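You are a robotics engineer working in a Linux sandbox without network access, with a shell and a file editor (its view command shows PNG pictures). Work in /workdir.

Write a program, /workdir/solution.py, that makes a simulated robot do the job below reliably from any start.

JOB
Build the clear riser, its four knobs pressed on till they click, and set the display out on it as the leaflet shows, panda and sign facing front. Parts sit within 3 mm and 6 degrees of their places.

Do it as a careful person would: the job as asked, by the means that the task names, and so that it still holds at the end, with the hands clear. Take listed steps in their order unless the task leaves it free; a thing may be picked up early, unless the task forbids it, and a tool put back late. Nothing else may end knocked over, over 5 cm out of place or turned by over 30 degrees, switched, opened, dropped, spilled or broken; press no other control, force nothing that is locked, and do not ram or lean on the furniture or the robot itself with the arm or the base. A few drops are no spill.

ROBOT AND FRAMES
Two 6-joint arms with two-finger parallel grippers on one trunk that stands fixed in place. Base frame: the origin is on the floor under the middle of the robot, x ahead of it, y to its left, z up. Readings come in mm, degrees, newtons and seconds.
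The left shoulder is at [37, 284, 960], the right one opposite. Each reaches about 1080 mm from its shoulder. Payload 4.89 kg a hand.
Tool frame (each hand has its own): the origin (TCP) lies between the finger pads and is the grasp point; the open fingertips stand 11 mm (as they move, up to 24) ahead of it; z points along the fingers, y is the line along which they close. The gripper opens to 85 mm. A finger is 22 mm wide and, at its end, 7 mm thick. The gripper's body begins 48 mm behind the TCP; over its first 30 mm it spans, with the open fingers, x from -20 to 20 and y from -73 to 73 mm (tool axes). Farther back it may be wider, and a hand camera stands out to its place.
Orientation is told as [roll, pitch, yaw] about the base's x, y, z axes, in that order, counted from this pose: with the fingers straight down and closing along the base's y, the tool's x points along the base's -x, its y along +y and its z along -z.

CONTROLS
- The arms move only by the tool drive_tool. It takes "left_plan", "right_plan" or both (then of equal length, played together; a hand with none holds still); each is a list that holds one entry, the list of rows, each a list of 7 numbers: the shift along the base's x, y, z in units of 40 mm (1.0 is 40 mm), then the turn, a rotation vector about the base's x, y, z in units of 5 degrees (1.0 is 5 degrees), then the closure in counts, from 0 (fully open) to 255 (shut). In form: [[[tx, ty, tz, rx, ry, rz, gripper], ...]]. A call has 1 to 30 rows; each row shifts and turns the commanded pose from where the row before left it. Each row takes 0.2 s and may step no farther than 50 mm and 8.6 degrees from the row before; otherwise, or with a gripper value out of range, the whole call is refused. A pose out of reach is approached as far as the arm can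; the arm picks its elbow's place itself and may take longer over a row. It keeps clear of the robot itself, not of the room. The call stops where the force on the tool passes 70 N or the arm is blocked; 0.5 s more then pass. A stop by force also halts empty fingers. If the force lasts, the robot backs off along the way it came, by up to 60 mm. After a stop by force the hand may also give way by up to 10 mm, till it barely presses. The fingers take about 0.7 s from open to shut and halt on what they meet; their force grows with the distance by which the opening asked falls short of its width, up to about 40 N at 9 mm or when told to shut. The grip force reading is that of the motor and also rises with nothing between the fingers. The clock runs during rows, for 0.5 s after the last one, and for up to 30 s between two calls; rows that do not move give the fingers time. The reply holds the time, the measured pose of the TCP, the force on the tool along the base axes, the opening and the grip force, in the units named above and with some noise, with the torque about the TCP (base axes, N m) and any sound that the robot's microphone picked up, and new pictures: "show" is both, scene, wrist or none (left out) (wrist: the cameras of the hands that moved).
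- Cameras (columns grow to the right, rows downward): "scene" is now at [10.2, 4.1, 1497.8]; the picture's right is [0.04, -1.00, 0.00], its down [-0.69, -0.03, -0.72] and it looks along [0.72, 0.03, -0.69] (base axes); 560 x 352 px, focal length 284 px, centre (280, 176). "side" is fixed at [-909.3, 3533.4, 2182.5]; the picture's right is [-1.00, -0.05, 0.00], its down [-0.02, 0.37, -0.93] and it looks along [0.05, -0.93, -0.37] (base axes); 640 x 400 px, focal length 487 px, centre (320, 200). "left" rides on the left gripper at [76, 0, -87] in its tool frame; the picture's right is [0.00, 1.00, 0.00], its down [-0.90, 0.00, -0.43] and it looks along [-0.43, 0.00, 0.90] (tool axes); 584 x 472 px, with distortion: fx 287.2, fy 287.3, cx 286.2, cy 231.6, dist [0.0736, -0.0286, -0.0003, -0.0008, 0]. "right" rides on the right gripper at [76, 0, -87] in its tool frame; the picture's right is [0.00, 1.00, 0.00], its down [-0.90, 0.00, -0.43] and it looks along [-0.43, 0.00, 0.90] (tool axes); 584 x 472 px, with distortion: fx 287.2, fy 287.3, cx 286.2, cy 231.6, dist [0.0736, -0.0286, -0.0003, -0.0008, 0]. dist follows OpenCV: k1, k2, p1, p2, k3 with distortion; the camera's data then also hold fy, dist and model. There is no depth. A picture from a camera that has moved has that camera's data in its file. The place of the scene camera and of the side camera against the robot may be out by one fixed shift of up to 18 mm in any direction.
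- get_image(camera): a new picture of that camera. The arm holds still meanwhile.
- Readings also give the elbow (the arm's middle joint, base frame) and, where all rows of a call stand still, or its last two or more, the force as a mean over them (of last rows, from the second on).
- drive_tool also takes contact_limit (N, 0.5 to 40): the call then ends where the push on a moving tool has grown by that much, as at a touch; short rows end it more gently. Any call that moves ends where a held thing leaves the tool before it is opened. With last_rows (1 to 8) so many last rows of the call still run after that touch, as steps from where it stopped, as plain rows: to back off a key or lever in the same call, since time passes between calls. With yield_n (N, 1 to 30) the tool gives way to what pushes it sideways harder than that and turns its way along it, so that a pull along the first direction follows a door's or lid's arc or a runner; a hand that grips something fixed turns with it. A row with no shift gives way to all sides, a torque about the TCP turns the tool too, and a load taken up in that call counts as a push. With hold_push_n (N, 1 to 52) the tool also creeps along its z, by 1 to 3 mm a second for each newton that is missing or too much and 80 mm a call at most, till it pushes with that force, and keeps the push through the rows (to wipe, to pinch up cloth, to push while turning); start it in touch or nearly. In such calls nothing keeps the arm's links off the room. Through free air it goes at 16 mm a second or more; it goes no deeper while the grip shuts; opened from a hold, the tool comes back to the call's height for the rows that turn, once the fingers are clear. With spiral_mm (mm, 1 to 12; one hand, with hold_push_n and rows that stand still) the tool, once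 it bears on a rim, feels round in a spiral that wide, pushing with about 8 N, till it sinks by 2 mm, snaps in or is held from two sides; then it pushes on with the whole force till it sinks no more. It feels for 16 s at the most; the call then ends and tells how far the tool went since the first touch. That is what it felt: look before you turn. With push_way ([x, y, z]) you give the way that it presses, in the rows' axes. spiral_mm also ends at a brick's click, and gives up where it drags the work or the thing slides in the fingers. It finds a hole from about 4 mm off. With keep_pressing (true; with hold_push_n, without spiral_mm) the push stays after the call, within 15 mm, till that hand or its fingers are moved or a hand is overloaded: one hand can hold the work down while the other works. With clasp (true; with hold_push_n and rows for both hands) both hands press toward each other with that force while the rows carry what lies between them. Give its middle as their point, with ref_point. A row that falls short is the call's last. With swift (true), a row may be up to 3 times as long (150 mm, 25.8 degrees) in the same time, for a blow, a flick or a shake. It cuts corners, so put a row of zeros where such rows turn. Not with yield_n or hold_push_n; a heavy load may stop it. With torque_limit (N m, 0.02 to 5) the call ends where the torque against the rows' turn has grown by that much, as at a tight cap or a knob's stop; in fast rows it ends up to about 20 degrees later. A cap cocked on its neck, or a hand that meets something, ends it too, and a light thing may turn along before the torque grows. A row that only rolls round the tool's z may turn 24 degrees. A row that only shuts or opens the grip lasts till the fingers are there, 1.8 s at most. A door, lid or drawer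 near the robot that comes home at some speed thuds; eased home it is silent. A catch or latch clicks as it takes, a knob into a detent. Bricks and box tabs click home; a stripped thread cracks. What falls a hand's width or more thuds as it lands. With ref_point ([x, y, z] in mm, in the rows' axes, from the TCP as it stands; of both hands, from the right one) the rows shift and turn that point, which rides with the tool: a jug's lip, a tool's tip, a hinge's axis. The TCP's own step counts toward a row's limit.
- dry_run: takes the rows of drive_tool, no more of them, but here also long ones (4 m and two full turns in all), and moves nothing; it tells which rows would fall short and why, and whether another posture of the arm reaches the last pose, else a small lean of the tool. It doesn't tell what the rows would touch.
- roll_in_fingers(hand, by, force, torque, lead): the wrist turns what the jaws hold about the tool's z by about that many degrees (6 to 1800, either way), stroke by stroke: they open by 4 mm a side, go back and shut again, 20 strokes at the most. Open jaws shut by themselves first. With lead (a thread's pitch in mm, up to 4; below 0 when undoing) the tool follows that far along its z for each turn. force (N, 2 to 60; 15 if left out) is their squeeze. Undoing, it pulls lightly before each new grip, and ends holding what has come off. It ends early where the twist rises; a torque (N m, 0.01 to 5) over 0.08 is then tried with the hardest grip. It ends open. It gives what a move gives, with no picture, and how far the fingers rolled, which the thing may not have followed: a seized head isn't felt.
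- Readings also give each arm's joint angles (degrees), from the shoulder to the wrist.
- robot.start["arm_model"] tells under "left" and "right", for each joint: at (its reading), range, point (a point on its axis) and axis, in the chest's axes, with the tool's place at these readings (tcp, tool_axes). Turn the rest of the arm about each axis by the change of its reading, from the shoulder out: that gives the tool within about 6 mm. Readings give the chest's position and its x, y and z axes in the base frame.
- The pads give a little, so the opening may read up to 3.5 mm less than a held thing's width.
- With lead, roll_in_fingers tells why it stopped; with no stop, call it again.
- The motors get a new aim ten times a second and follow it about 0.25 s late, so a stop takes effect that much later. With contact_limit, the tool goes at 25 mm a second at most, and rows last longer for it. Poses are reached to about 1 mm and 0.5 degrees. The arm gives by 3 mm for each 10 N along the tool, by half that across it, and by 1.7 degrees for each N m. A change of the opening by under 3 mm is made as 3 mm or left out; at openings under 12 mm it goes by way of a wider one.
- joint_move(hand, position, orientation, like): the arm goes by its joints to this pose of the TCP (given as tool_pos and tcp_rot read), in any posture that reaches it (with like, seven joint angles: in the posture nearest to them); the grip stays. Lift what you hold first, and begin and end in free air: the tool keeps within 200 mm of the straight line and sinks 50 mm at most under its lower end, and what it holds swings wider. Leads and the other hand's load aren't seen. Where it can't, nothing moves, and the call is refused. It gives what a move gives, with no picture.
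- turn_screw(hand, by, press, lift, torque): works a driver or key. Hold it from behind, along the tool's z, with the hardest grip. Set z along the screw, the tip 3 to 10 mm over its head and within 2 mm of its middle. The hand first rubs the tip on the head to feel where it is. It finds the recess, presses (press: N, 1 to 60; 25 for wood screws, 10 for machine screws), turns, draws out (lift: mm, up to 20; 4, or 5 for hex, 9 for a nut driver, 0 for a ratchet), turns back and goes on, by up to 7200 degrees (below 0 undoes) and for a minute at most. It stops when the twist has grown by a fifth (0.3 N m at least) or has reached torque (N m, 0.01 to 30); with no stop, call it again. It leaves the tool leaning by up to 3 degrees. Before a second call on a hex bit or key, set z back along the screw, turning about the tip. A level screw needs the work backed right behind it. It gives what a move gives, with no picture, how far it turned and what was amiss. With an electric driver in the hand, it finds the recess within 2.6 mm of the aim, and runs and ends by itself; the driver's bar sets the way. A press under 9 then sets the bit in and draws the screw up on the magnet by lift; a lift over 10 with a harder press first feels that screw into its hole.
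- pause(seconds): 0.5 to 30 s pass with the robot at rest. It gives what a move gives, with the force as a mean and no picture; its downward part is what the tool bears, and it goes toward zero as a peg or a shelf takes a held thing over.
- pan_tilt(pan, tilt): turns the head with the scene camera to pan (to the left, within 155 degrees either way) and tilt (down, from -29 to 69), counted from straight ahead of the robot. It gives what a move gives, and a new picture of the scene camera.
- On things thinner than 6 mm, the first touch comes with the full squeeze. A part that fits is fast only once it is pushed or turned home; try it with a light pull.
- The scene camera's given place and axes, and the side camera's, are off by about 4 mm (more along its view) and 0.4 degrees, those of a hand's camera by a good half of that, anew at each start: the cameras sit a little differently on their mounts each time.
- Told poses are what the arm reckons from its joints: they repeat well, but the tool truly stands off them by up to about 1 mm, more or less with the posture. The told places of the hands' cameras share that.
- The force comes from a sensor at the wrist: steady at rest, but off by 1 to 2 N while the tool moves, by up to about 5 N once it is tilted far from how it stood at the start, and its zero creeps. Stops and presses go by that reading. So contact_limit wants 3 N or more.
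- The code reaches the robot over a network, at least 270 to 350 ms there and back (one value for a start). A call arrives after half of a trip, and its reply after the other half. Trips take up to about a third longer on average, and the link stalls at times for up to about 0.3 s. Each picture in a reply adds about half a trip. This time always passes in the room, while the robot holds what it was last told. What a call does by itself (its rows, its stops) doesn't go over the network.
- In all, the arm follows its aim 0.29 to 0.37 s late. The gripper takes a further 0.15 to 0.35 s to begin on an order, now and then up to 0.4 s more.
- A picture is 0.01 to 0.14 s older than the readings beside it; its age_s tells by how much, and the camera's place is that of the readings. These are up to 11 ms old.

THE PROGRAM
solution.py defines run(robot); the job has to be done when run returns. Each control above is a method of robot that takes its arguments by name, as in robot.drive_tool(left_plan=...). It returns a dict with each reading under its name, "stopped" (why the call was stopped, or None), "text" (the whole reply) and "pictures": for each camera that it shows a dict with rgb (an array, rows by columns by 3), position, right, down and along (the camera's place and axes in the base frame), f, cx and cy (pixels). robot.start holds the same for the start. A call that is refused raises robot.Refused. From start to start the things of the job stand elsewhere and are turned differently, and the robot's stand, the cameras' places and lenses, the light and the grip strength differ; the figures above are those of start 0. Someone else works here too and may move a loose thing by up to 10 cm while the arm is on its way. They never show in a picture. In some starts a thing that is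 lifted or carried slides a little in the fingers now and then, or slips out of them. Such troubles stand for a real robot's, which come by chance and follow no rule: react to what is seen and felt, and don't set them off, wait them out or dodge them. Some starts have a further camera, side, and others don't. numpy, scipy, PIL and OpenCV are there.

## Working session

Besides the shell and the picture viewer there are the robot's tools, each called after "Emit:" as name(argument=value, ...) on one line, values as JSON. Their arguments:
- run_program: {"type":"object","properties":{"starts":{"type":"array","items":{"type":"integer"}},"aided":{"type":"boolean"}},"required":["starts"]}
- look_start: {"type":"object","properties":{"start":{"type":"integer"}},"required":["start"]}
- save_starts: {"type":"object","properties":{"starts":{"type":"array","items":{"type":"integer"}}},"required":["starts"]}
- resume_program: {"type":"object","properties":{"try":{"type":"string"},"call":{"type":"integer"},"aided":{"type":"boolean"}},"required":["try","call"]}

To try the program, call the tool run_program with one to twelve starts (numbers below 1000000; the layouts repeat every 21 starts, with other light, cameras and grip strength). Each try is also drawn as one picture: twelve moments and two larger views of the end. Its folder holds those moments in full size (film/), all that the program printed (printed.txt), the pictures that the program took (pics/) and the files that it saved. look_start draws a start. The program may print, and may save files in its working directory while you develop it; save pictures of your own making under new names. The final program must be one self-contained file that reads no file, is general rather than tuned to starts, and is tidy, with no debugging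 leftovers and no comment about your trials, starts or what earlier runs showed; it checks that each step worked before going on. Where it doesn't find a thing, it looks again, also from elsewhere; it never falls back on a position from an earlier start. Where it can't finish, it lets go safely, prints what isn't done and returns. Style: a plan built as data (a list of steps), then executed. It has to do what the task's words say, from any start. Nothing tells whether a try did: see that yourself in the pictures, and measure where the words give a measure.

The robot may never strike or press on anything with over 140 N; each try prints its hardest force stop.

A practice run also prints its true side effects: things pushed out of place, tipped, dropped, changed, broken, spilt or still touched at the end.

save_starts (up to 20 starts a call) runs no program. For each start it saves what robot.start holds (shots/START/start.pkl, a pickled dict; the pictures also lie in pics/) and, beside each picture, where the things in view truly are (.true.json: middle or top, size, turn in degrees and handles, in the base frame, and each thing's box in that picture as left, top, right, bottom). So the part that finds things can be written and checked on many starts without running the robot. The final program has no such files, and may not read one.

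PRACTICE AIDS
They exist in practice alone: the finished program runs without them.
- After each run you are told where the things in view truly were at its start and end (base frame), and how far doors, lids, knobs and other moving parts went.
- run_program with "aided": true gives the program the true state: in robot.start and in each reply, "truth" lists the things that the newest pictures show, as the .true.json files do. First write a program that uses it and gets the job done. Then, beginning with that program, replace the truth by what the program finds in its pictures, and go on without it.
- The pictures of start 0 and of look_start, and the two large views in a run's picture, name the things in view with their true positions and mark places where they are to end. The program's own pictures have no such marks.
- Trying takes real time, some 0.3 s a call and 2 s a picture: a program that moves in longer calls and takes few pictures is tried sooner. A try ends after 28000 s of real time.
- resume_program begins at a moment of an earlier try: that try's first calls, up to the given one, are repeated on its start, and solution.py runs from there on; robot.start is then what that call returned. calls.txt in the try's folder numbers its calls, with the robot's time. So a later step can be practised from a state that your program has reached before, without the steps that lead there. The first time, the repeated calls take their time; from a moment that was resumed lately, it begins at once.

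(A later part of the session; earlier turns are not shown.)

```bash
cd /workdir && grep -v "look p" runs/066_start191/log.txt | grep -v " g 0 " | cut -c1-200
```

```text
 274.4 STEP lay call 1
 274.4   plan truffle upright [ 755.8 -347.8  740. ] -> [ 938.3 -269.6  750.8] R c19.5 w21 o36 | lean 55 roll -142 spare 305 | lean 38 roll 118 spare 15 0.3s
 280.5   #2 r 20 d [-104.7  -85.9  -49.8] g 146  -> [747.0, -338.2, 855.5] F [0.8, 0.6, -0.1] w 36.3 0.0 
 280.5   confirm truffle True n 56 share 1.00 like 0.78 [ 754.3 -347.9  740. ] 0.0 err [-0.7  0.1 -0.3] yaw -0.0 tilt 0.0/0
 282.4   #4 r 2 d [-2.2 -0.1  0. ] g 146  -> [744.7, -338.1, 855.4] F [0.9, 0.2, 0.3] w 36.3 0.0 
 287.4   #5 r 19 d [  0.1  -0.2 -89.5] g 146 {'contact_limit': 6} -> [744.9, -337.8, 765.4] F [0.6, 0.7, 0.4] w 36.3 0.1 
 289.6   #6 r 4 d [0. 0. 0.] g 198  -> [744.9, -337.8, 765.4] F [1.0, 0.5, 0.1] w 21.4 17.9 
 296.6   #7 r 30 d [138.1  66.7  54.5] g 198  -> [882.4, -270.5, 819.7] F [-0.3, 0.6, -0.3] w 21.4 18.2 
 300.2   #8 r 13 d [ 56.2  27.2 -17.2] g 198  -> [938.4, -243.1, 802.2] F [1.2, 0.6, -0.4] w 21.4 18.4 
 301.5   #9 r 2 d [ 0.8 -0.8  0. ] g 198  -> [939.4, -244.2, 802.5] F [1.2, 0.6, -0.4] w 21.4 19.1 
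 304.9   #10 r 12 d [ -0.2   0.3 -30.9] g 198 {'contact_limit': 4} -> [939.2, -243.3, 771.5] F [0.8, 0.4, 0.1] w 21.4 18.7 
 307.1   #11 r 4 d [0. 0. 0.] g 170  -> [939.3, -243.3, 771.7] F [0.8, 0.1, 0.2] w 28.7 0.0 
 309.0   #12 r 4 d [ 0.   0.  43.5] g 170  -> [939.4, -243.6, 815.0] F [0.8, 0.2, -0.3] w 28.7 0.1 
 326.5   identify truffle True lying 0 [ 934.  -268.2  750.8] 79.4 err [ 0.8  0.4 -0.2] yaw -0.0 tilt 90.0/90 3.3s
 326.5 STEP stand call 20
 326.5   plan truffle lying 0 [ 934.  -268.2  750.8] -> [ 910.  -290.3  750.8] R c2.2 w22 o37 | lean 0 roll -78 spare 35 | lean 0 roll 89 spare 68 0.3s
 326.5   plan truffle lying 0 [ 934.  -268.2  750.8] -> [ 900.3 -300.   750.8] R c1.0 w20 o35 | lean 0 roll 12 spare 31 | lean 0 roll 89 spare 68 0.3s
 326.5   plan truffle lying 0 [ 934.  -268.2  750.8] -> [ 910.  -309.7  750.8] R c0.3 w20 o35 | lean 0 roll 12 spare 31 | lean 0 roll -1 spare 63 0.2s
 344.9   #21 r 22 d [6.  8.6 4.6] g 151  -> [939.8, -258.0, 810.6] F [-0.2, 0.4, -0.2] w 35.3 0.0 
 344.9   confirm truffle True n 48 share 0.57 like 0.77 [ 932.5 -268.3  750.8] 73.9 err [ 0.2 -0.  -0.2] yaw -0.0 tilt 90.0/90
 346.8   #23 r 2 d [-0.5 -2.2  0. ] g 151  -> [939.4, -261.2, 810.4] F [0.1, 0.4, -0.6] w 35.3 0.0 
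 349.8   #24 r 10 d [ -0.1   1.  -42. ] g 151 {'contact_limit': 6} -> [939.3, -260.0, 768.2] F [0.0, 0.3, 0.0] w 35.3 0.1 
 352.1   #25 r 4 d [0. 0. 0.] g 207  -> [939.2, -260.0, 768.2] F [0.0, 0.7, -0.2] w 20.1 18.7 
 355.3   #26 r 7 d [-25.1 -40.   22.7] g 207  -> [913.7, -299.8, 790.6] F [0.0, 0.4, -0.4] w 20.1 15.6 
 356.7   #27 r 2 d [ 0.4 -0.2  0. ] g 207  -> [914.8, -299.8, 790.4] F [-0.2, 0.8, -0.2] w 20.1 15.8 
 359.5   #28 r 9 d [ -0.7  -0.2 -17.6] g 207 {'contact_limit': 4} -> [914.3, -300.1, 772.9] F [-0.2, 0.6, -0.6] w 20.1 15.9 
 361.4   #29 r 4 d [0. 0. 0.] g 174  -> [914.3, -300.1, 773.0] F [-0.3, 0.7, -0.1] w 26.7 0.0 
 363.2   #30 r 4 d [ 0.   0.  37.5] g 174  -> [913.4, -299.8, 811.0] F [-0.2, 0.1, -0.6] w 26.7 0.0 
 383.5   identify truffle True lying 0 [ 907.6 -311.7  750.8] 81.0 err [ 0.2 -0.1 -0.2] yaw -0.0 tilt 90.0/90 3.1s
 383.5   plan truffle lying 0 [ 907.6 -311.7  750.8] -> [ 910. -370.  740.] R c18.7 w22 o37 | lean 35 roll 111 spare 12 | lean 55 roll -75 spare 34 0.1s
 395.9   #39 r 30 d [-4.  14.8  5.5] g 145  -> [913.0, -295.4, 817.6] F [1.0, 0.6, -0.1] w 36.3 0.1 
 398.1   #40 r 6 d [-0.6  2.1 -6.2] g 145  -> [912.6, -292.9, 811.5] F [1.0, 0.4, -0.4] w 36.3 0.1 
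 398.1   confirm truffle True n 49 share 0.58 like 0.74 [ 907.1 -309.   750.8] 69.5 err [ 1.5  2.1 -0.2] yaw 0.0 tilt 90.0/90
 400.2   #42 r 3 d [-24.2  -1.    0. ] g 145  -> [888.3, -294.4, 811.9] F [0.9, 0.4, -0.7] w 36.3 0.1 
 402.1   #43 r 12 d [ 25.8   4.  -44.5] g 145 {'contact_limit': 6} -> [895.2, -293.6, 794.9] F [0.9, 0.0, -0.2] w 36.3 0.2 
 413.4   confirm green tub True n 251 share 0.68 like 0.57 [ 868.3 -457.1  740. ] 138.5 err [ 0.3 -0.1 -0. ] yaw 0.5 tilt 0.0/0
 413.4   confirm panda True n 410 share 0.77 like 0.75 [ 822.2 -322.8  740. ] 153.5 err [ 0.2  0.2 -0.5] yaw 0.5 tilt 0.0/0
 413.4   confirm dish True n 170 share 0.86 like 0.95 [1025.2 -313.5  740. ] 86.5 err [-0.8  0.5  0. ] yaw -0.5 tilt 0.0/0
 413.4   confirm truffle True n 91 share 0.72 like 0.69 [ 907.1 -311.8  750.8] 82.5 err [-0.6 -0.2 -0.2] yaw -0.0 tilt 90.0/90
 413.4 PRINT stand: the fingers met something above the truffle; trying again
 428.2   discover truffle True on its head like 0.74 [ 906.1 -307.3  758.1] -117.5 err [-0.6 -1.  -1.3] yaw -0.0 tilt 150.0/90 0.4s
 450.2   identify truffle True lying 0 [ 908.1 -311.9  750.8] 85.1 err [-0.1 -0.3 -0.2] yaw 0.0 tilt 90.0/90 3.1s
 450.2   plan truffle lying 0 [ 908.1 -311.9  750.8] -> [ 910. -300.  740.] R c16.7 w22 o37 | lean 45 roll -68 spare 8 | lean 45 roll -126 spare 17 0.2s
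 458.0   #64 r 14 d [-3.6 20.4  1.1] g 145  -> [909.8, -290.2, 811.6] F [1.4, -0.2, -0.1] w 37.0 0.1 
 458.0   confirm truffle True n 41 share 0.64 like 0.74 [ 907.3 -311.7  750.8] 85.1 err [-0.8  0.  -0.2] yaw 0.0 tilt 90.0/90
 460.0   #66 r 2 d [-0.7 -0.5  0. ] g 145  -> [909.9, -290.4, 811.9] F [1.4, 0.2, -0.5] w 37.0 0.0 
 463.2   #67 r 11 d [ -0.8  -0.3 -45.8] g 145 {'contact_limit': 6} -> [909.3, -291.3, 765.8] F [1.0, 0.0, 0.0] w 37.0 0.1 
 465.6   #68 r 4 d [0. 0. 0.] g 201  -> [909.3, -291.3, 766.0] F [1.4, 0.1, 0.1] w 21.1 19.2 
 470.5   #69 r 19 d [  4.6 -23.4  77.1] g 201  -> [912.8, -315.1, 843.3] F [-1.5, 1.3, -1.0] w 21.1 18.7 
 471.8   #70 r 2 d [1.1 0.4 0. ] g 201  -> [914.1, -314.1, 843.0] F [-1.5, 1.1, -1.0] w 21.1 18.7 
 476.9   #71 r 21 d [ -0.2  -0.6 -78. ] g 201 {'contact_limit': 4} -> [913.9, -314.6, 764.6] F [-1.6, 1.0, -1.1] w 21.1 18.6 
 479.1   #72 r 4 d [0. 0. 0.] g 171  -> [913.8, -314.6, 764.7] F [-1.4, 0.8, -0.9] w 28.4 0.0 
 480.9   #73 r 4 d [ 0.   0.  44.5] g 171  -> [914.4, -314.3, 808.8] F [-1.9, 1.0, -1.0] w 28.4 0.0 
 504.3   identify truffle True upright [ 910.9 -301.9  740. ] 0.0 err [-0.1  0.1 -0.3] yaw 0.0 tilt 0.0/0 3.2s
 504.3 STEP lay call 82
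 504.3   plan truffle upright [ 867.6 -547.7  740. ] -> [ 770.9 -563.3  750.8] R c19.3 w21 o36 | lean 55 roll 60 spare 96 | lean 38 roll 141 spare 10 0.2s
 516.2   #83 r 30 d [ -63.1 -198.2   66.8] g 146  -> [852.3, -507.5, 877.5] F [-2.2, 1.3, 0.3] w 36.3 0.1 
 518.8   #84 r 8 d [ 11.8 -53.7 -71. ] g 146  -> [863.8, -561.2, 806.3] F [-2.2, 1.3, -0.6] w 36.3 0.2 
 518.8   confirm truffle True n 53 share 0.78 like 0.79 [ 866.5 -547.7  740. ] 0.0 err [ 0.5 -0.7 -0.3] yaw 0.0 tilt 0.0/0
 520.7   #86 r 2 d [-0.9  0.4  0. ] g 146  -> [863.7, -561.0, 806.3] F [-2.1, 1.3, -0.7] w 36.3 0.0 
 523.6   #87 r 10 d [ -0.8   0.2 -40.4] g 146 {'contact_limit': 6} -> [861.9, -561.0, 765.4] F [-2.1, 1.4, -0.5] w 36.3 0.0 
 526.0   #88 r 4 d [0. 0. 0.] g 198  -> [862.1, -561.1, 765.6] F [-2.1, 1.5, -0.8] w 22.1 17.7 
 530.9   #89 r 19 d [-67.3   3.6  71. ] g 198  -> [795.0, -556.7, 837.1] F [0.4, 0.2, -0.9] w 22.1 15.5 
 532.2   #90 r 2 d [-0.3 -0.8  0. ] g 198  -> [794.9, -557.9, 836.9] F [-0.1, 0.6, -1.0] w 22.1 15.5 
 536.8   #91 r 18 d [  1.3  -0.1 -65. ] g 198 {'contact_limit': 4} -> [795.7, -557.7, 772.5] F [0.1, 0.8, -0.7] w 22.1 16.0 
 538.7   #92 r 4 d [0. 0. 0.] g 168  -> [795.8, -557.7, 772.6] F [0.2, 0.5, -0.8] w 28.7 0.1 
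 540.8   #93 r 5 d [-3.6  1.2 73. ] g 168  -> [792.3, -557.0, 845.0] F [0.1, 0.5, -0.6] w 28.7 0.0 
 558.8   identify truffle True on its head [ 793.5 -559.1  758.1] -40.5 err [-1.1  1.1 -0.3] yaw 0.0 tilt 150.0/149 3.1s
 558.8 STEP stand call 101
 558.8   plan truffle on its head [ 793.5 -559.1  758.1] -> [ 790.  -550.3  750.8] R c9.3 w22 o37 | lean 30 roll -159 spare 282 | lean 30 roll 77 spare 199 0.2s
 571.4   #102 r 12 d [ 2.1 15.9  7.7] g 145  -> [787.9, -553.3, 814.0] F [0.7, 0.5, -0.3] w 37.0 0.1 
 571.4   confirm truffle True n 75 share 0.81 like 0.88 [ 793.8 -559.   758.1] -32.7 err [-1.2  0.6 -0.3] yaw -0.0 tilt 150.0/149
 573.4   #104 r 2 d [-1.5 -0.9  0. ] g 145  -> [786.2, -554.0, 814.0] F [0.2, 0.4, 0.1] w 37.0 0.0 
 576.5   #105 r 11 d [  0.2  -0.2 -46.3] g 145 {'contact_limit': 6} -> [786.0, -554.0, 768.0] F [0.3, 0.6, 0.2] w 37.0 0.0 
 578.8   #106 r 4 d [0. 0. 0.] g 201  -> [786.0, -554.1, 768.2] F [-0.4, 0.3, -0.1] w 21.4 18.6 
 585.9   #107 r 30 d [ 3.1  6.1 25.9] g 201  -> [788.3, -548.8, 794.2] F [0.0, 0.6, -0.7] w 21.4 18.5 
 588.6   #108 r 9 d [ 0.9  1.8 16.3] g 201  -> [789.8, -547.2, 810.1] F [0.8, 0.5, -0.7] w 21.4 18.8 
 590.0   #109 r 2 d [0.2 1.  0. ] g 201  -> [789.6, -546.4, 810.1] F [0.9, 0.1, -0.7] w 21.4 18.6 
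 593.7   #110 r 14 d [  0.4   0.2 -41.7] g 201 {'contact_limit': 4} -> [790.2, -546.4, 769.0] F [0.5, 0.5, -0.1] w 21.4 18.4 
 595.8   #111 r 4 d [0. 0. 0.] g 170  -> [790.2, -546.3, 768.3] F [0.9, 0.6, -0.1] w 28.4 0.1 
 597.8   #112 r 5 d [ 0.   0.  56.6] g 170  -> [790.3, -546.4, 825.4] F [0.6, 0.3, -0.6] w 28.4 0.0 
 614.4   identify truffle True lying 0 [ 794.6 -600.8  750.8] 98.2 err [-0.8  0.8 -0.2] yaw 0.0 tilt 90.0/90 2.9s
 614.4   plan truffle lying 0 [ 794.6 -600.8  750.8] -> [ 790. -580.  740.] R c10.8 w22 o37 | lean 50 roll -116 spare 214 | lean 40 roll -79 spare 258 0.2s
 622.3   #121 r 14 d [ -3.2 -11.8   4.8] g 145  -> [791.2, -579.8, 811.5] F [1.2, 0.5, -0.2] w 37.0 0.1 
 622.3   confirm truffle True n 48 share 0.74 like 0.79 [ 794.2 -601.1  750.8] 96.9 err [-1.   0.6 -0.2] yaw -0.0 tilt 90.0/90
 624.2   #123 r 2 d [ 0.4 -0.2  0. ] g 145  -> [791.6, -580.4, 811.7] F [1.0, 0.4, -0.1] w 37.0 0.2 
 627.3   #124 r 11 d [  0.    0.4 -46.5] g 145 {'contact_limit': 6} -> [791.6, -580.1, 765.7] F [1.2, 0.4, -0.1] w 37.0 0.0 
 629.5   #125 r 4 d [0. 0. 0.] g 201  -> [791.6, -580.1, 765.6] F [1.5, 0.3, -0.3] w 21.1 19.2 
 634.3   #126 r 19 d [-12.1 -10.4  19.1] g 201  -> [779.8, -590.9, 784.7] F [-1.1, 1.0, -0.4] w 21.1 18.6 
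 635.6   #127 r 2 d [-0.3  0.4  0. ] g 201  -> [779.9, -590.7, 784.6] F [-1.1, 0.9, -0.3] w 21.1 18.9 
 638.4   #128 r 9 d [ -0.4   0.2 -18.9] g 201 {'contact_limit': 4} -> [779.2, -589.9, 765.8] F [-1.5, 1.2, -0.3] w 21.1 19.3 
 640.5   #129 r 4 d [0. 0. 0.] g 171  -> [779.2, -589.9, 765.8] F [-1.5, 1.2, -0.3] w 28.4 0.1 
 642.4   #130 r 4 d [ 0.   0.  44.1] g 171  -> [778.8, -589.8, 809.8] F [-1.7, 1.2, -0.4] w 28.4 0.0 
 663.9   identify truffle True upright [ 792.  -577.1  740. ] 0.0 err [-0.  -0.1 -0.3] yaw -0.0 tilt 0.0/0 3.2s
 663.9 STEP lay call 138
 663.9   plan truffle upright [ 662.5 -339.7  740. ] -> [ 653.3 -320.9  750.8] R c12.1 w21 o36 | lean 40 roll 84 spare 323 | lean 50 roll 81 spare 402 0.2s
 674.9   #139 r 30 d [-129.5  247.1    3.4] g 146  -> [666.1, -342.6, 809.6] F [1.2, 0.2, -0.5] w 36.0 0.0 
 676.3   #140 r 2 d [-4.6  8.8  0. ] g 146  -> [661.5, -334.0, 809.8] F [0.9, 0.5, -0.3] w 36.0 0.1 
 676.3   confirm truffle True n 82 share 0.95 like 0.80 [ 661.6 -339.2  740. ] 0.0 err [-0.4 -0.2 -0.3] yaw -0.0 tilt 0.0/0
 678.2   #142 r 2 d [-1.7  1.7  0. ] g 146  -> [659.9, -331.9, 809.1] F [1.0, 0.3, -0.7] w 36.0 0.1 
 681.1   #143 r 10 d [ -0.1  -0.4 -40.4] g 146 {'contact_limit': 6} -> [659.6, -332.1, 768.6] F [1.0, 0.7, -0.2] w 36.0 0.1 
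 683.9   #144 r 4 d [0. 0. 0.] g 198  -> [659.6, -332.1, 768.7] F [0.9, 0.4, 0.0] w 21.4 18.5 
 688.7   #145 r 19 d [-16.1 -15.8  15.4] g 198  -> [644.3, -348.2, 784.3] F [-1.8, 1.7, -0.7] w 21.4 18.1 
 690.1   #146 r 2 d [-0.8  0.3  0. ] g 198  -> [643.5, -346.9, 784.6] F [-1.8, 1.3, -0.7] w 21.4 17.8 
 692.8   #147 r 9 d [  0.   -1.  -18.9] g 198 {'contact_limit': 4} -> [643.4, -348.2, 765.7] F [-2.1, 1.2, -0.4] w 21.4 18.4 
 695.0   #148 r 4 d [0. 0. 0.] g 170  -> [643.4, -348.2, 765.7] F [-1.9, 1.5, -0.5] w 28.4 0.1 
 696.8   #149 r 4 d [ 0.   0.  44.4] g 170  -> [643.4, -348.2, 810.0] F [-2.0, 1.4, -0.9] w 28.4 0.0 
 714.6   identify truffle True lying 0 [ 655.6 -320.3  750.8] -115.7 err [-0.6 -0.1  0.8] yaw 0.0 tilt 90.0/96 2.9s
 714.6 STEP stand call 157
 714.6   plan truffle lying 0 [ 655.6 -320.3  750.8] -> [ 650. -330.  740.] R c10.2 w22 o37 | lean 50 roll 91 spare 419 | lean 40 roll 66 spare 370 0.3s
 725.9   #158 r 30 d [-7.1 -0.3  8.1] g 145  -> [647.0, -338.9, 814.6] F [-1.5, 0.8, -1.3] w 36.3 0.0 
 728.9   #159 r 10 d [-2.  -0.1  5.7] g 145  -> [644.6, -339.1, 820.3] F [-1.7, 1.6, -0.7] w 36.3 0.1 
 728.9   confirm truffle True n 46 share 0.75 like 0.68 [ 655.1 -322.   750.8] -115.6 err [-1.1 -1.8  0.8] yaw 0.0 tilt 90.0/96
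 730.8   #161 r 2 d [ 1.3 -2.1  0. ] g 145  -> [645.6, -341.2, 820.1] F [-2.0, 1.4, -0.6] w 36.3 0.1 
 734.1   #162 r 12 d [  0.3   0.  -54.9] g 145 {'contact_limit': 6} -> [645.6, -341.2, 765.0] F [-1.8, 1.4, -0.6] w 36.3 0.1 
 736.2   #163 r 4 d [0. 0. 0.] g 201  -> [645.6, -341.2, 765.0] F [-2.0, 1.3, -0.3] w 21.1 18.9 
 741.5   #164 r 21 d [-2.7 23.5 19.7] g 201  -> [642.6, -316.9, 785.0] F [0.7, 0.7, -0.5] w 21.1 18.6 
 742.8   #165 r 2 d [ 0.3 -0.8  0. ] g 201  -> [642.8, -318.1, 785.2] F [0.9, 0.4, 0.1] w 21.1 18.3 
 745.5   #166 r 9 d [  0.1   0.4 -19.3] g 201 {'contact_limit': 4} -> [643.4, -317.4, 765.6] F [0.4, 0.6, -0.4] w 21.1 18.9 
 747.5   #167 r 4 d [0. 0. 0.] g 171  -> [643.4, -317.4, 765.6] F [0.6, 0.4, -0.1] w 28.4 0.0 
 749.3   #168 r 4 d [ 0.   0.  44.3] g 171  -> [643.5, -317.4, 810.3] F [0.6, 0.4, 0.1] w 28.4 0.2 
 767.7   identify truffle True upright [ 651.3 -328.7  740. ] 0.0 err [ 0.3  0.3 -0.3] yaw 0.0 tilt 0.0/0 2.8s
 767.7 END cpu 55 calls 176 pics 51
 767.7 PRINT GRADE BAD post far y0 t90; BAD post far y0 t0; BAD post far y0 t90; BAD tin far y0 t0; BAD tin far y0 t0; BAD tin far y0 t0; BAD knob far y0 t0; BAD knob far y0 t0; BAD knob far y0 t0; BA
```

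```bash
cd /workdir && ls && cat build.sh && wc -l src/*.py && diff -r src src_064 | head -300
```

```text
ba.py
ba2.py
base.py
both.sh
build.sh
cal0.pkl
cal0b.pkl
cl.py
cp.py
dev.py
drop.py
droppost.py
dump.py
e1.py
e2.py
ed.py
ex.py
f2.py
f3.py
f4.py
fall.py
fit.py
fr.py
grade054.py
grade064.py
id014.pkl
kin.py
lens010.pkl
lg.py
lg.sh
lp.py
m1.py
m2.py
m3.py
meas.py
mk.py
mock.py
mont.py
mp.py
off.py
ortho.py
p1.py
p2.py
p3.py
peek.py
pics
pr.sh
r1.py
r2.py
r3.py
r4.py
rs.py
runs
sh.py
shots
shp.py
solution.py
solution_045.py
solution_052.py
solution_054.py
solution_064.py
src
src_010
src_013
src_015
src_017
src_023
src_025
src_028
src_032
src_037
src_041
src_045
src_050
src_052
src_054
src_061
src_064
start0
t1.py
t10.py
t11.py
t12.py
t13.py
t14.py
t15.py
t16.py
t17.py
t18.py
t19.py
t2.py
t20.py
t21.py
t22.py
t23.py
t24.py
t25.py
t26.py
t27.py
t28.py
t29.py
t3.py
t30.py
t31.py
t32.py
t33.py
t34.py
t35.py
t36.py
t37.py
t38.py
t39.py
t4.py
t40.py
t41.py
t42.py
t43.py
t44.py
t45.py
t46.py
t47.py
t48.py
t49.py
t5.py
t50.py
t51.py
t52.py
t53.py
t54.py
t55.py
t56.py
t57.py
t58.py
t59.py
t6.py
t60.py
t61.py
t62.py
t63.py
t64.py
t65.py
t66.py
t67.py
t68.py
t69.py
t7.py
t70.py
t71.py
t72.py
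t73.py
t74.py
t75.py
t76.py
t77.py
t78.py
t8.py
t80.py
t81.py
t82.py
t83.py
t84.py
t85.py
t86.py
t87.py
t88.py
t89.py
t9.py
t90.py
t91.py
tumb.py
tv.py
under.py
under2.py
v
worlds.pkl
x1.py
x10.py
x11.py
x12.py
x13.py
x14.py
x15.py
x16.py
x2.py
x20.py
x21.py
x22.py
x23.py
x24.py
x3.py
x4.py
x5.py
x6.py
x7.py
x8.py
x9.py
#!/bin/bash
# build.sh [dev]: join src/*.py into solution.py
cd /workdir
python - "$@" <<'PY'
import glob,sys
s='\n'.join(open(f).read() for f in sorted(glob.glob('src/[a-z]_*.py')))
for a in sys.argv[1:]: s+=open(a+'.py').read()
open('solution.py','w').write(s); compile(s,'solution.py','exec'); print(s.count('\n'),'lines')
PY
   126 src/a_geometry.py
   362 src/b_shapes.py
   480 src/c_vision.py
   287 src/d_space.py
   112 src/e_hands.py
   214 src/f_scene.py
   688 src/g_job.py
  2269 total
diff -r src/d_space.py src_064/d_space.py
34,40d33
< def leaned(side, tool, point, most):
<     """The pose, leaned about the point by up to `most` where the arm would not get there."""
<     leans = np.outer(np.linspace(0, most, 8), np.cross(posture(side, tool)[2], Z))
<     tools = frame(point) @ turned(leans) @ frame(-point) @ tool
<     return tools[np.sum(posture(side, tools[:-1])[0] < 4)]
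< 
< 
182d174
< RAKE = Handle(0, (2.5,), (90, 270), rest="lying 0")     # shut fingertips along a lying post
191c183
<     height, usual = body[:, 2].max(), HANDLES[kind][0]
---
>     height = body[:, 2].max()
198,199c190
<                                 squeeze=usual.squeeze + 1, behind=usual.behind,
<                                 hover=0.65 * (11 - usual.behind)))
---
>                                 squeeze=HANDLES[kind][0].squeeze + 1))
230,231c221
<     repeat = shape.repeat if handle.width or handle.rest == "upright" else 360    # it has one top
<     return about(Z, np.arange(0, 360, repeat))[:, None] @ poses[keep], cost[keep]
---
>     return about(Z, np.arange(0, 360, shape.repeat))[:, None] @ poses[keep], cost[keep]
diff -r src/g_job.py src_064/g_job.py
60c60
<     def look_around(self, point, distance, pitch, yaws, lean=0):
---
>     def look_around(self, point, distance, pitch, yaws):
66,67c66
<         poses = [vantage(point, distance, (0, pitch, yaw)) for yaw in yaws]
<         return [self.view_from(hand, leaned(hand.side, pose, point, lean)) for pose in poses]
---
>         return [self.view_from(hand, vantage(point, distance, (0, pitch, yaw))) for yaw in yaws]
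133,138c132,134
<         thing.lost, yaws = False, (-120, -40, 40, 120)
<         if thing.kind == "post":
<             views = self.look_around(thing.centre, 170, 0, yaws, lean=28)
<         else:
<             distance = min(130 + 2 * thing.shape.radius, 330)
<             views = self.look_around(thing.centre, distance, -18, yaws)
---
>         thing.lost = False
>         stance = (170, 0) if thing.kind == "post" else (min(130 + 2 * thing.shape.radius, 330), -18)
>         views = self.look_around(thing.centre, *stance, (-120, -40, 40, 120))
356,357c352
<         elif not (self.relay(thing, None if fallen else seat.pose)
<                   or self.fish(thing) or self.rake(thing)):
---
>         elif not (self.relay(thing, None if fallen else seat.pose) or self.fish(thing)):
395,421d389
< 
<     def rake(self, thing):
<         """If the thing is a post that has rolled beyond reach, set the shut fingertips down behind
<         it and draw it nearer. Tells whether that was done."""
<         if thing.kind != "post" or thing.on:
<             return False
<         relief, (x, y, _) = Relief(self.scene.without(thing)), thing.pose[:3, 2]
<         spot = level(*thing.centre[:2], TABLE, np.degrees(np.arctan2(y, x)) % 180)
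<         poses = spot @ level(0, np.arange(-20, 200, 10), 0) @ thing.shape.resting(RAKE.rest)
<         room = np.minimum.accumulate(relief.room(apply(poses[2:], thing.shape.points)).min(-1))
<         costs = [grasp_cost(Thing("post", pose), relief) + index / 3
<                  for index, pose in enumerate(poses[2:][room > 8])]
<         if not np.isfinite(costs[1:]).any():
<             return False
<         near = 3 + np.argmin(costs[1:])
<         move = choose_move(Thing("post", poses[0]), poses[near - 1], relief, relief, [RAKE])
<         if move is None:
<             return False
<         hand = self.use(move.side)
<         hand.asked = 0
<         self.travel(hand, poses[0] @ move.grasp)
<         if hand.lower(poses[0] @ move.grasp, 16) < 4:
<             hand.play(hand.rows([poses[near - 1] @ move.grasp], 2), contact_limit=8)
<             thing.pose = poses[near]
<         self.travel(hand, hand.tool)
<         thing.lose()                        # it may have rolled on
<         return True
```

```bash
cd /workdir && cat grade064.py && grep -n "hover" src/*.py
```

```text
import numpy as np
R={
180:dict(p=(800,9),posts=[(798,-153),(797,173),(874,-153),(873,172)],deck=(835,10),g=(833,122),r=(832,52),panda=(833,-18),dish=(833,-94),tr=[(832,-94),(862,-93)],tins=[(739,134),(741,63),(741,-7)],sign=(741,-100)),
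181:dict(p=(799,-23),posts=[(790,-186),(803,140),(866,-188),(879,137)],deck=(834,-24),g=(837,88),r=(833,18),panda=(831,-52),dish=(827,-127),tr=[(857,-129),(827,-127),(797,-126)],tins=[(745,104),(743,34),(739,-35)]),
182:dict(p=(803,49),posts=[(800,-114),(800,213),(876,-113),(875,212)],deck=(837,50),g=(835,161),r=(834,93),panda=(835,21),dish=(835,-53),tr=[(834,-53)],tins=[(742,174),(744,104),(742,33)],sign=(743,-60)),
183:dict(p=(802,60),posts=[(800,-103),(800,223),(875,-103),(876,223)],deck=(837,60),g=(835,172),r=(834,103),panda=(835,31),dish=(835,-43),tr=[(806,-42),(835,-43)],tins=[(743,184),(743,115),(743,44)],sign=(742,-50)),
184:dict(p=(808,6),posts=[(816,-157),(794,169),(892,-152),(870,173)],deck=(842,9),g=(833,120),r=(837,51),panda=(842,-20),dish=(846,-95),tr=[(874,-93),(845,-95),(818,-97)],tins=[(740,126),(745,56),(750,-14)]),
185:dict(p=(804,41),posts=[(801,-123),(802,204),(877,-122),(878,204)],deck=(839,40),g=(837,152),r=(837,83),panda=(836,12),dish=(836,-63),tr=[(865,-63)],tins=[(745,166),(745,95),(744,25)],sign=(744,-70)),
186:dict(p=(718,77),posts=[(723,-87),(707,239),(799,-83),(783,243)],deck=(752,79),g=(745,190),r=(748,121),panda=(752,50),dish=(756,-25),tr=[(727,-25),(757,-25),(785,-23)],tins=[(654,199),(656,128),(659,58)]),
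187:dict(p=(807,51),posts=[(807,-112),(801,214),(883,-110),(877,216)],deck=(841,52),g=(837,164),r=(838,96),panda=(838,25),dish=(841,-51),tr=[(841,-50),(813,-51)],tins=[(746,175),(747,106),(748,35)],sign=(749,-60)),
188:dict(p=(808,30),posts=[(806,-133),(805,193),(882,-132),(881,193)],deck=(843,30),g=(840,143),r=(840,74),panda=(840,2),dish=(841,-73),tr=[(871,-72)],tins=[(748,155),(749,86),(749,15)],sign=(748,-80)),
189:dict(p=(795,50),posts=[(793,-113),(792,212),(869,-113),(868,214)],deck=(830,50),g=(828,162),r=(828,93),panda=(827,21),dish=(828,-54),tr=[],tins=[(736,175),(736,104),(736,34)],sign=(735,-62)),
190:dict(p=(806,41),posts=[(804,-121),(803,205),(880,-121),(879,204)],deck=(841,42),g=(838,154),r=(838,85),panda=(838,14),dish=(839,-61),tr=[(839,-61)],tins=[(746,167),(747,96),(747,27)],sign=(746,-67)),
}
for s,d in R.items():
    P=np.array(d['posts'],float); ey=(P[1]+P[3]-P[0]-P[2]); ey/=np.linalg.norm(ey); ex=np.array([ey[1],-ey[0]])
    o=np.array(d['deck'],float); p=np.array(d['p'],float); n=np.linalg.norm
    out=[]
    for k,(a,b) in dict(g=(-3.1,112),r=(-3.1,43),panda=(-3.1,-28.1),dish=(-3.1,-103.2)).items():
        out.append(f"{k} {n(d[k]-(o+a*ex+b*ey)):.1f}")
    out.append('tins '+' '.join('%.1f'%n(t-(p-60*ex+b*ey)) for t,b in zip(d['tins'],(125,55,-15))))
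    if 'sign' in d: out.append('sign %.1f'%n(d['sign']-(p-60*ex-110*ey)))
    for t in d['tr']:
        out.append(f"tr {min(n(np.array(t)-(np.array(d['dish'])+a*ex)) for a in (0,29,-29)):.1f}")
    print(s,*out,sep='  ')
src/d_space.py:156:    hover: float = 0        # how far over its seat the thing is let go, where the fingers lack room
src/d_space.py:176:                Handle(21.4, (3,), squeeze=2.5, behind=4, hover=7.5, cost=2)],
src/d_space.py:199:                                hover=0.65 * (11 - usual.behind)))
src/d_space.py:264:        leave, last_roll = effort(side, raised(goal, handle.hover) @ poses, after,
src/e_hands.py:63:        beyond = 2 if self.held and not self.handle.hover else 0
src/g_job.py:302:            hand.lower(raised(seat.pose @ hand.grasp, hand.handle.hover), 10)
```

```bash
cd /workdir && sed -n 140,287p src/d_space.py
```

```text
# -------------------------------------------------------------------------------------- grasps

@dataclass(frozen=True)
class Handle:
    """Two opposite faces of a thing that the fingers can pinch."""
    width: float
    depths: tuple           # heights for the fingers' lowest corner, the best first
    azimuths: tuple = (0,)  # at 0 the fingers close along the thing's y
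    at: tuple = (0, 0)
    shifts: tuple = (0,)    # along the faces
    squeeze: float = 12     # by how much the opening asked falls short of the width
    gap: float = 7          # by how much the fingers open to let go
    lean: float = 55        # the most that the tool may lean along the faces
    behind: float = 11      # how far the leaning fingers' corner may stay behind the spot
    hover: float = 0        # how far over its seat the thing is let go, where the fingers lack room
    cost: float = 0
    rest: str = "upright"   # how the thing rests in the frame that all this is given in


HANDLES = {
    "plinth": [Handle(36.5, (8.5,), (90, 270), (-20, -60), lean=15),
               Handle(36.5, (8.5,), (90, 270), (-90, -60), lean=15, cost=1),
               Handle(15, (21.5,), (0, 180), SLOT, (0, -25, 25), cost=8)],
    "deck": [Handle(4, (DECK_TOP + 1.2,), (0, 180), (0, 55.5), lean=25)],
    "post": [Handle(15, (50, 60, 70))],
    "sign": [Handle(4, (18, 30), (0, 180))],
    "knob": [Handle(19.8, (2, 4), squeeze=3)],
    "dish": [Handle(55.6, (1.5, 5), (90,), shifts=(0, -15, 15), squeeze=4),
             Handle(3, (DISH_FLOOR + 2,), (90, 270), (26, 0), (0, -15, 15), gap=5, cost=6),
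             Handle(3, (DISH_FLOOR + 2,), (0, 180), (0, 49.3), gap=5, cost=9)],
    "panda": [Handle(49, (10.5,), (30, 210), (2, -3.4), lean=30),       # across a leg and its back
              Handle(49, (10.5,), (150, 330), (-2, -3.4), lean=30),
              Handle(43, (23, 34), (90, 270))],
    "truffle": [Handle(21.4, (3,), squeeze=2.5, behind=4),
                Handle(21.4, (3,), squeeze=2.5, behind=4, hover=7.5, cost=2)],
    **{f"{colour} tin": [Handle(36.4, (17, 26, 36))] for colour in SOCKETS},
    **{f"{colour} tub": [Handle(46, (44, 48, 60), (0,), shifts=(0, -16, 16), squeeze=6),
                         Handle(57.6, (44, 48, 60), (90,), shifts=(0, -11, 11), squeeze=6)]
       for colour in ("green", "red")},
}
RAKE = Handle(0, (2.5,), (90, 270), rest="lying 0")     # shut fingertips along a lying post


@cache
def handles(kind, rest):
    """The usual handles of an upright thing; else those across its middle, as it lies."""
    if rest == "upright":
        return HANDLES[kind]
    body = apply(SHAPES[kind].resting(rest), skin(SHAPES[kind].parts, 0.3)[:, :3])
    height, usual = body[:, 2].max(), HANDLES[kind][0]
    depths = (0.5 if height < 10 else 1.2, *[depth for depth in (8, 20) if depth < height / 2 - 4])
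    found = []
    for azimuths, (along, across) in {(0, 180): body.T[:2], (90, 270): body.T[1::-1]}.items():
        width, slack = np.ptp(across[abs(along) < 11]), max(np.ptp(along) / 2 - 40, 2)
        if width < OPEN - 4:
            found.append(Handle(width, depths, azimuths, shifts=(0, -slack, slack), rest=rest,
                                squeeze=usual.squeeze + 1, behind=usual.behind,
                                hover=0.65 * (11 - usual.behind)))
    return found


@cache
def top_of(kind, rest):
    """Where the shut fingertips can bear on the middle of a thing."""
    body = apply(SHAPES[kind].resting(rest), skin(SHAPES[kind].parts, 1)[:, :3])
    height = body[length(body[:, :2]) < 8, 2].max()
    azimuths = (0,) if rest == "upright" else tuple(range(0, 360, 45))
    return Handle(0, (height,), azimuths, shifts=(0, 5), rest=rest)


@cache
def grasps(shape, handle):
    """Tool poses in the thing's frame, one row for each turn after which the thing looks the
    same again, and a cost for each column."""
    leans = np.arange(-handle.lean, handle.lean + 1, 5)
    azimuth, depth, shift, lean, centred = grid(handle.azimuths, handle.depths, handle.shifts,
                                                leans, (0, 1))
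    corner = (handle.behind * centred - 11) * np.clip(lean / 35, -1, 1)
    height = depth + (11 - abs(corner)) * abs(np.sin(np.radians(lean)))
    poses = (inverse(shape.resting(handle.rest)) @ level(*handle.at, height, azimuth)
             @ level(shift, 0, 0) @ about(Y, lean) @ DOWN
             @ level(-corner, 0, -fingertip(handle.width)))
    rank = (depth[:, None] == handle.depths).argmax(1)
    cost = handle.cost + 1.5 * rank + 2 * (shift != 0) + 3 * centred
    keep = (centred == 0) | (abs(lean) >= 35) & (handle.width > 0)
    knuckles = skin(finger_parts(handle.width - 3)[4:] + [PALM], 5)[:, :3]
    keep[keep] = [not any(solid.contains(apply(pose, knuckles)).any() for solid in shape.solids)
                  for pose in poses[keep]]
    repeat = shape.repeat if handle.width or handle.rest == "upright" else 360    # it has one top
    return about(Z, np.arange(0, 360, repeat))[:, None] @ poses[keep], cost[keep]


def effort(side, tools, relief, opening):
    """A cost for working at each of the tool poses, infinite where the arm cannot."""
    spare, roll, _ = posture(side, raised(tools, 20))
    lean = tilt_of(tools @ DOWN)
    cost = (lean / 22) ** 2 + (roll / 125) ** 4 + ((25 - spare).clip(min=0) / 10) ** 2
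    cost += 1.5 * (-tools[..., 2, 0]).clip(min=0) + 30 * tools[..., 2, 1] ** 2
    possible = (spare > 3) & (abs(roll) < 169) & (lean < 58) & (abs(tools[..., 2, 1]) < 0.3)
    cost[possible] += relief.crowding(tools[possible], gripper_skin(round(opening)))
    return np.where(possible, cost, np.inf), roll


@dataclass
class Move:
    """A way to take a thing and to bring it to a goal."""
    cost: float
    side: int
    handle: Handle
    opening: float
    grasp: np.ndarray       # the tool's pose in the thing's frame
    spin: np.ndarray        # which of the goal's equal turns the thing ends in
    up: np.ndarray          # the direction from which the hand comes in


def choose_move(thing, goal, before, after, choices):
    """The cheapest move, given the relief when it is taken and when it is let go; or None.
    For a thing that the fingers keep missing, the choice is varied."""
    moves = []
    for side, handle in product((1, -1), choices):
        poses, cost = grasps(thing.shape, handle)
        cost = cost + np.random.default_rng(thing.misses).random(len(cost)) * (thing.misses > 1) * 4
        leave, last_roll = effort(side, raised(goal, handle.hover) @ poses, after,
                                  min(handle.width + handle.gap, OPEN))
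        if np.isinf(leave).all():
            continue
        useful = np.isfinite(leave).any(0)
        poses, cost, leave, last_roll = (a[..., useful, :, :] if a.ndim > 2 else a[..., useful]
                                         for a in (poses, cost, leave, last_roll))
        for gap, price in ((15, 0), (handle.gap, 3)):
            opening = min(handle.width + gap, OPEN)
            take, first_roll = effort(side, thing.pose @ poses, before, opening)
            total = take[:, None] + leave + abs(first_roll[:, None] - last_roll) / 150 + cost
            first, last, column = np.unravel_index(total.argmin(), total.shape)
            moves.append(Move(total.min() + price, side, handle, opening, poses[first, column],
                              poses[last, column] @ inverse(poses[first, column]), before.up))
            if total.min() < 6:
                break
    return min((move for move in moves if np.isfinite(move.cost)), key=lambda move: move.cost,
               default=None)


def grasp_cost(thing, relief):
    """How awkward it is to take the thing where it is; infinite if it cannot be taken."""
    move = choose_move(thing, thing.pose, relief, relief, handles(thing.kind, thing.rest))
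    return move.cost if move else np.inf
```

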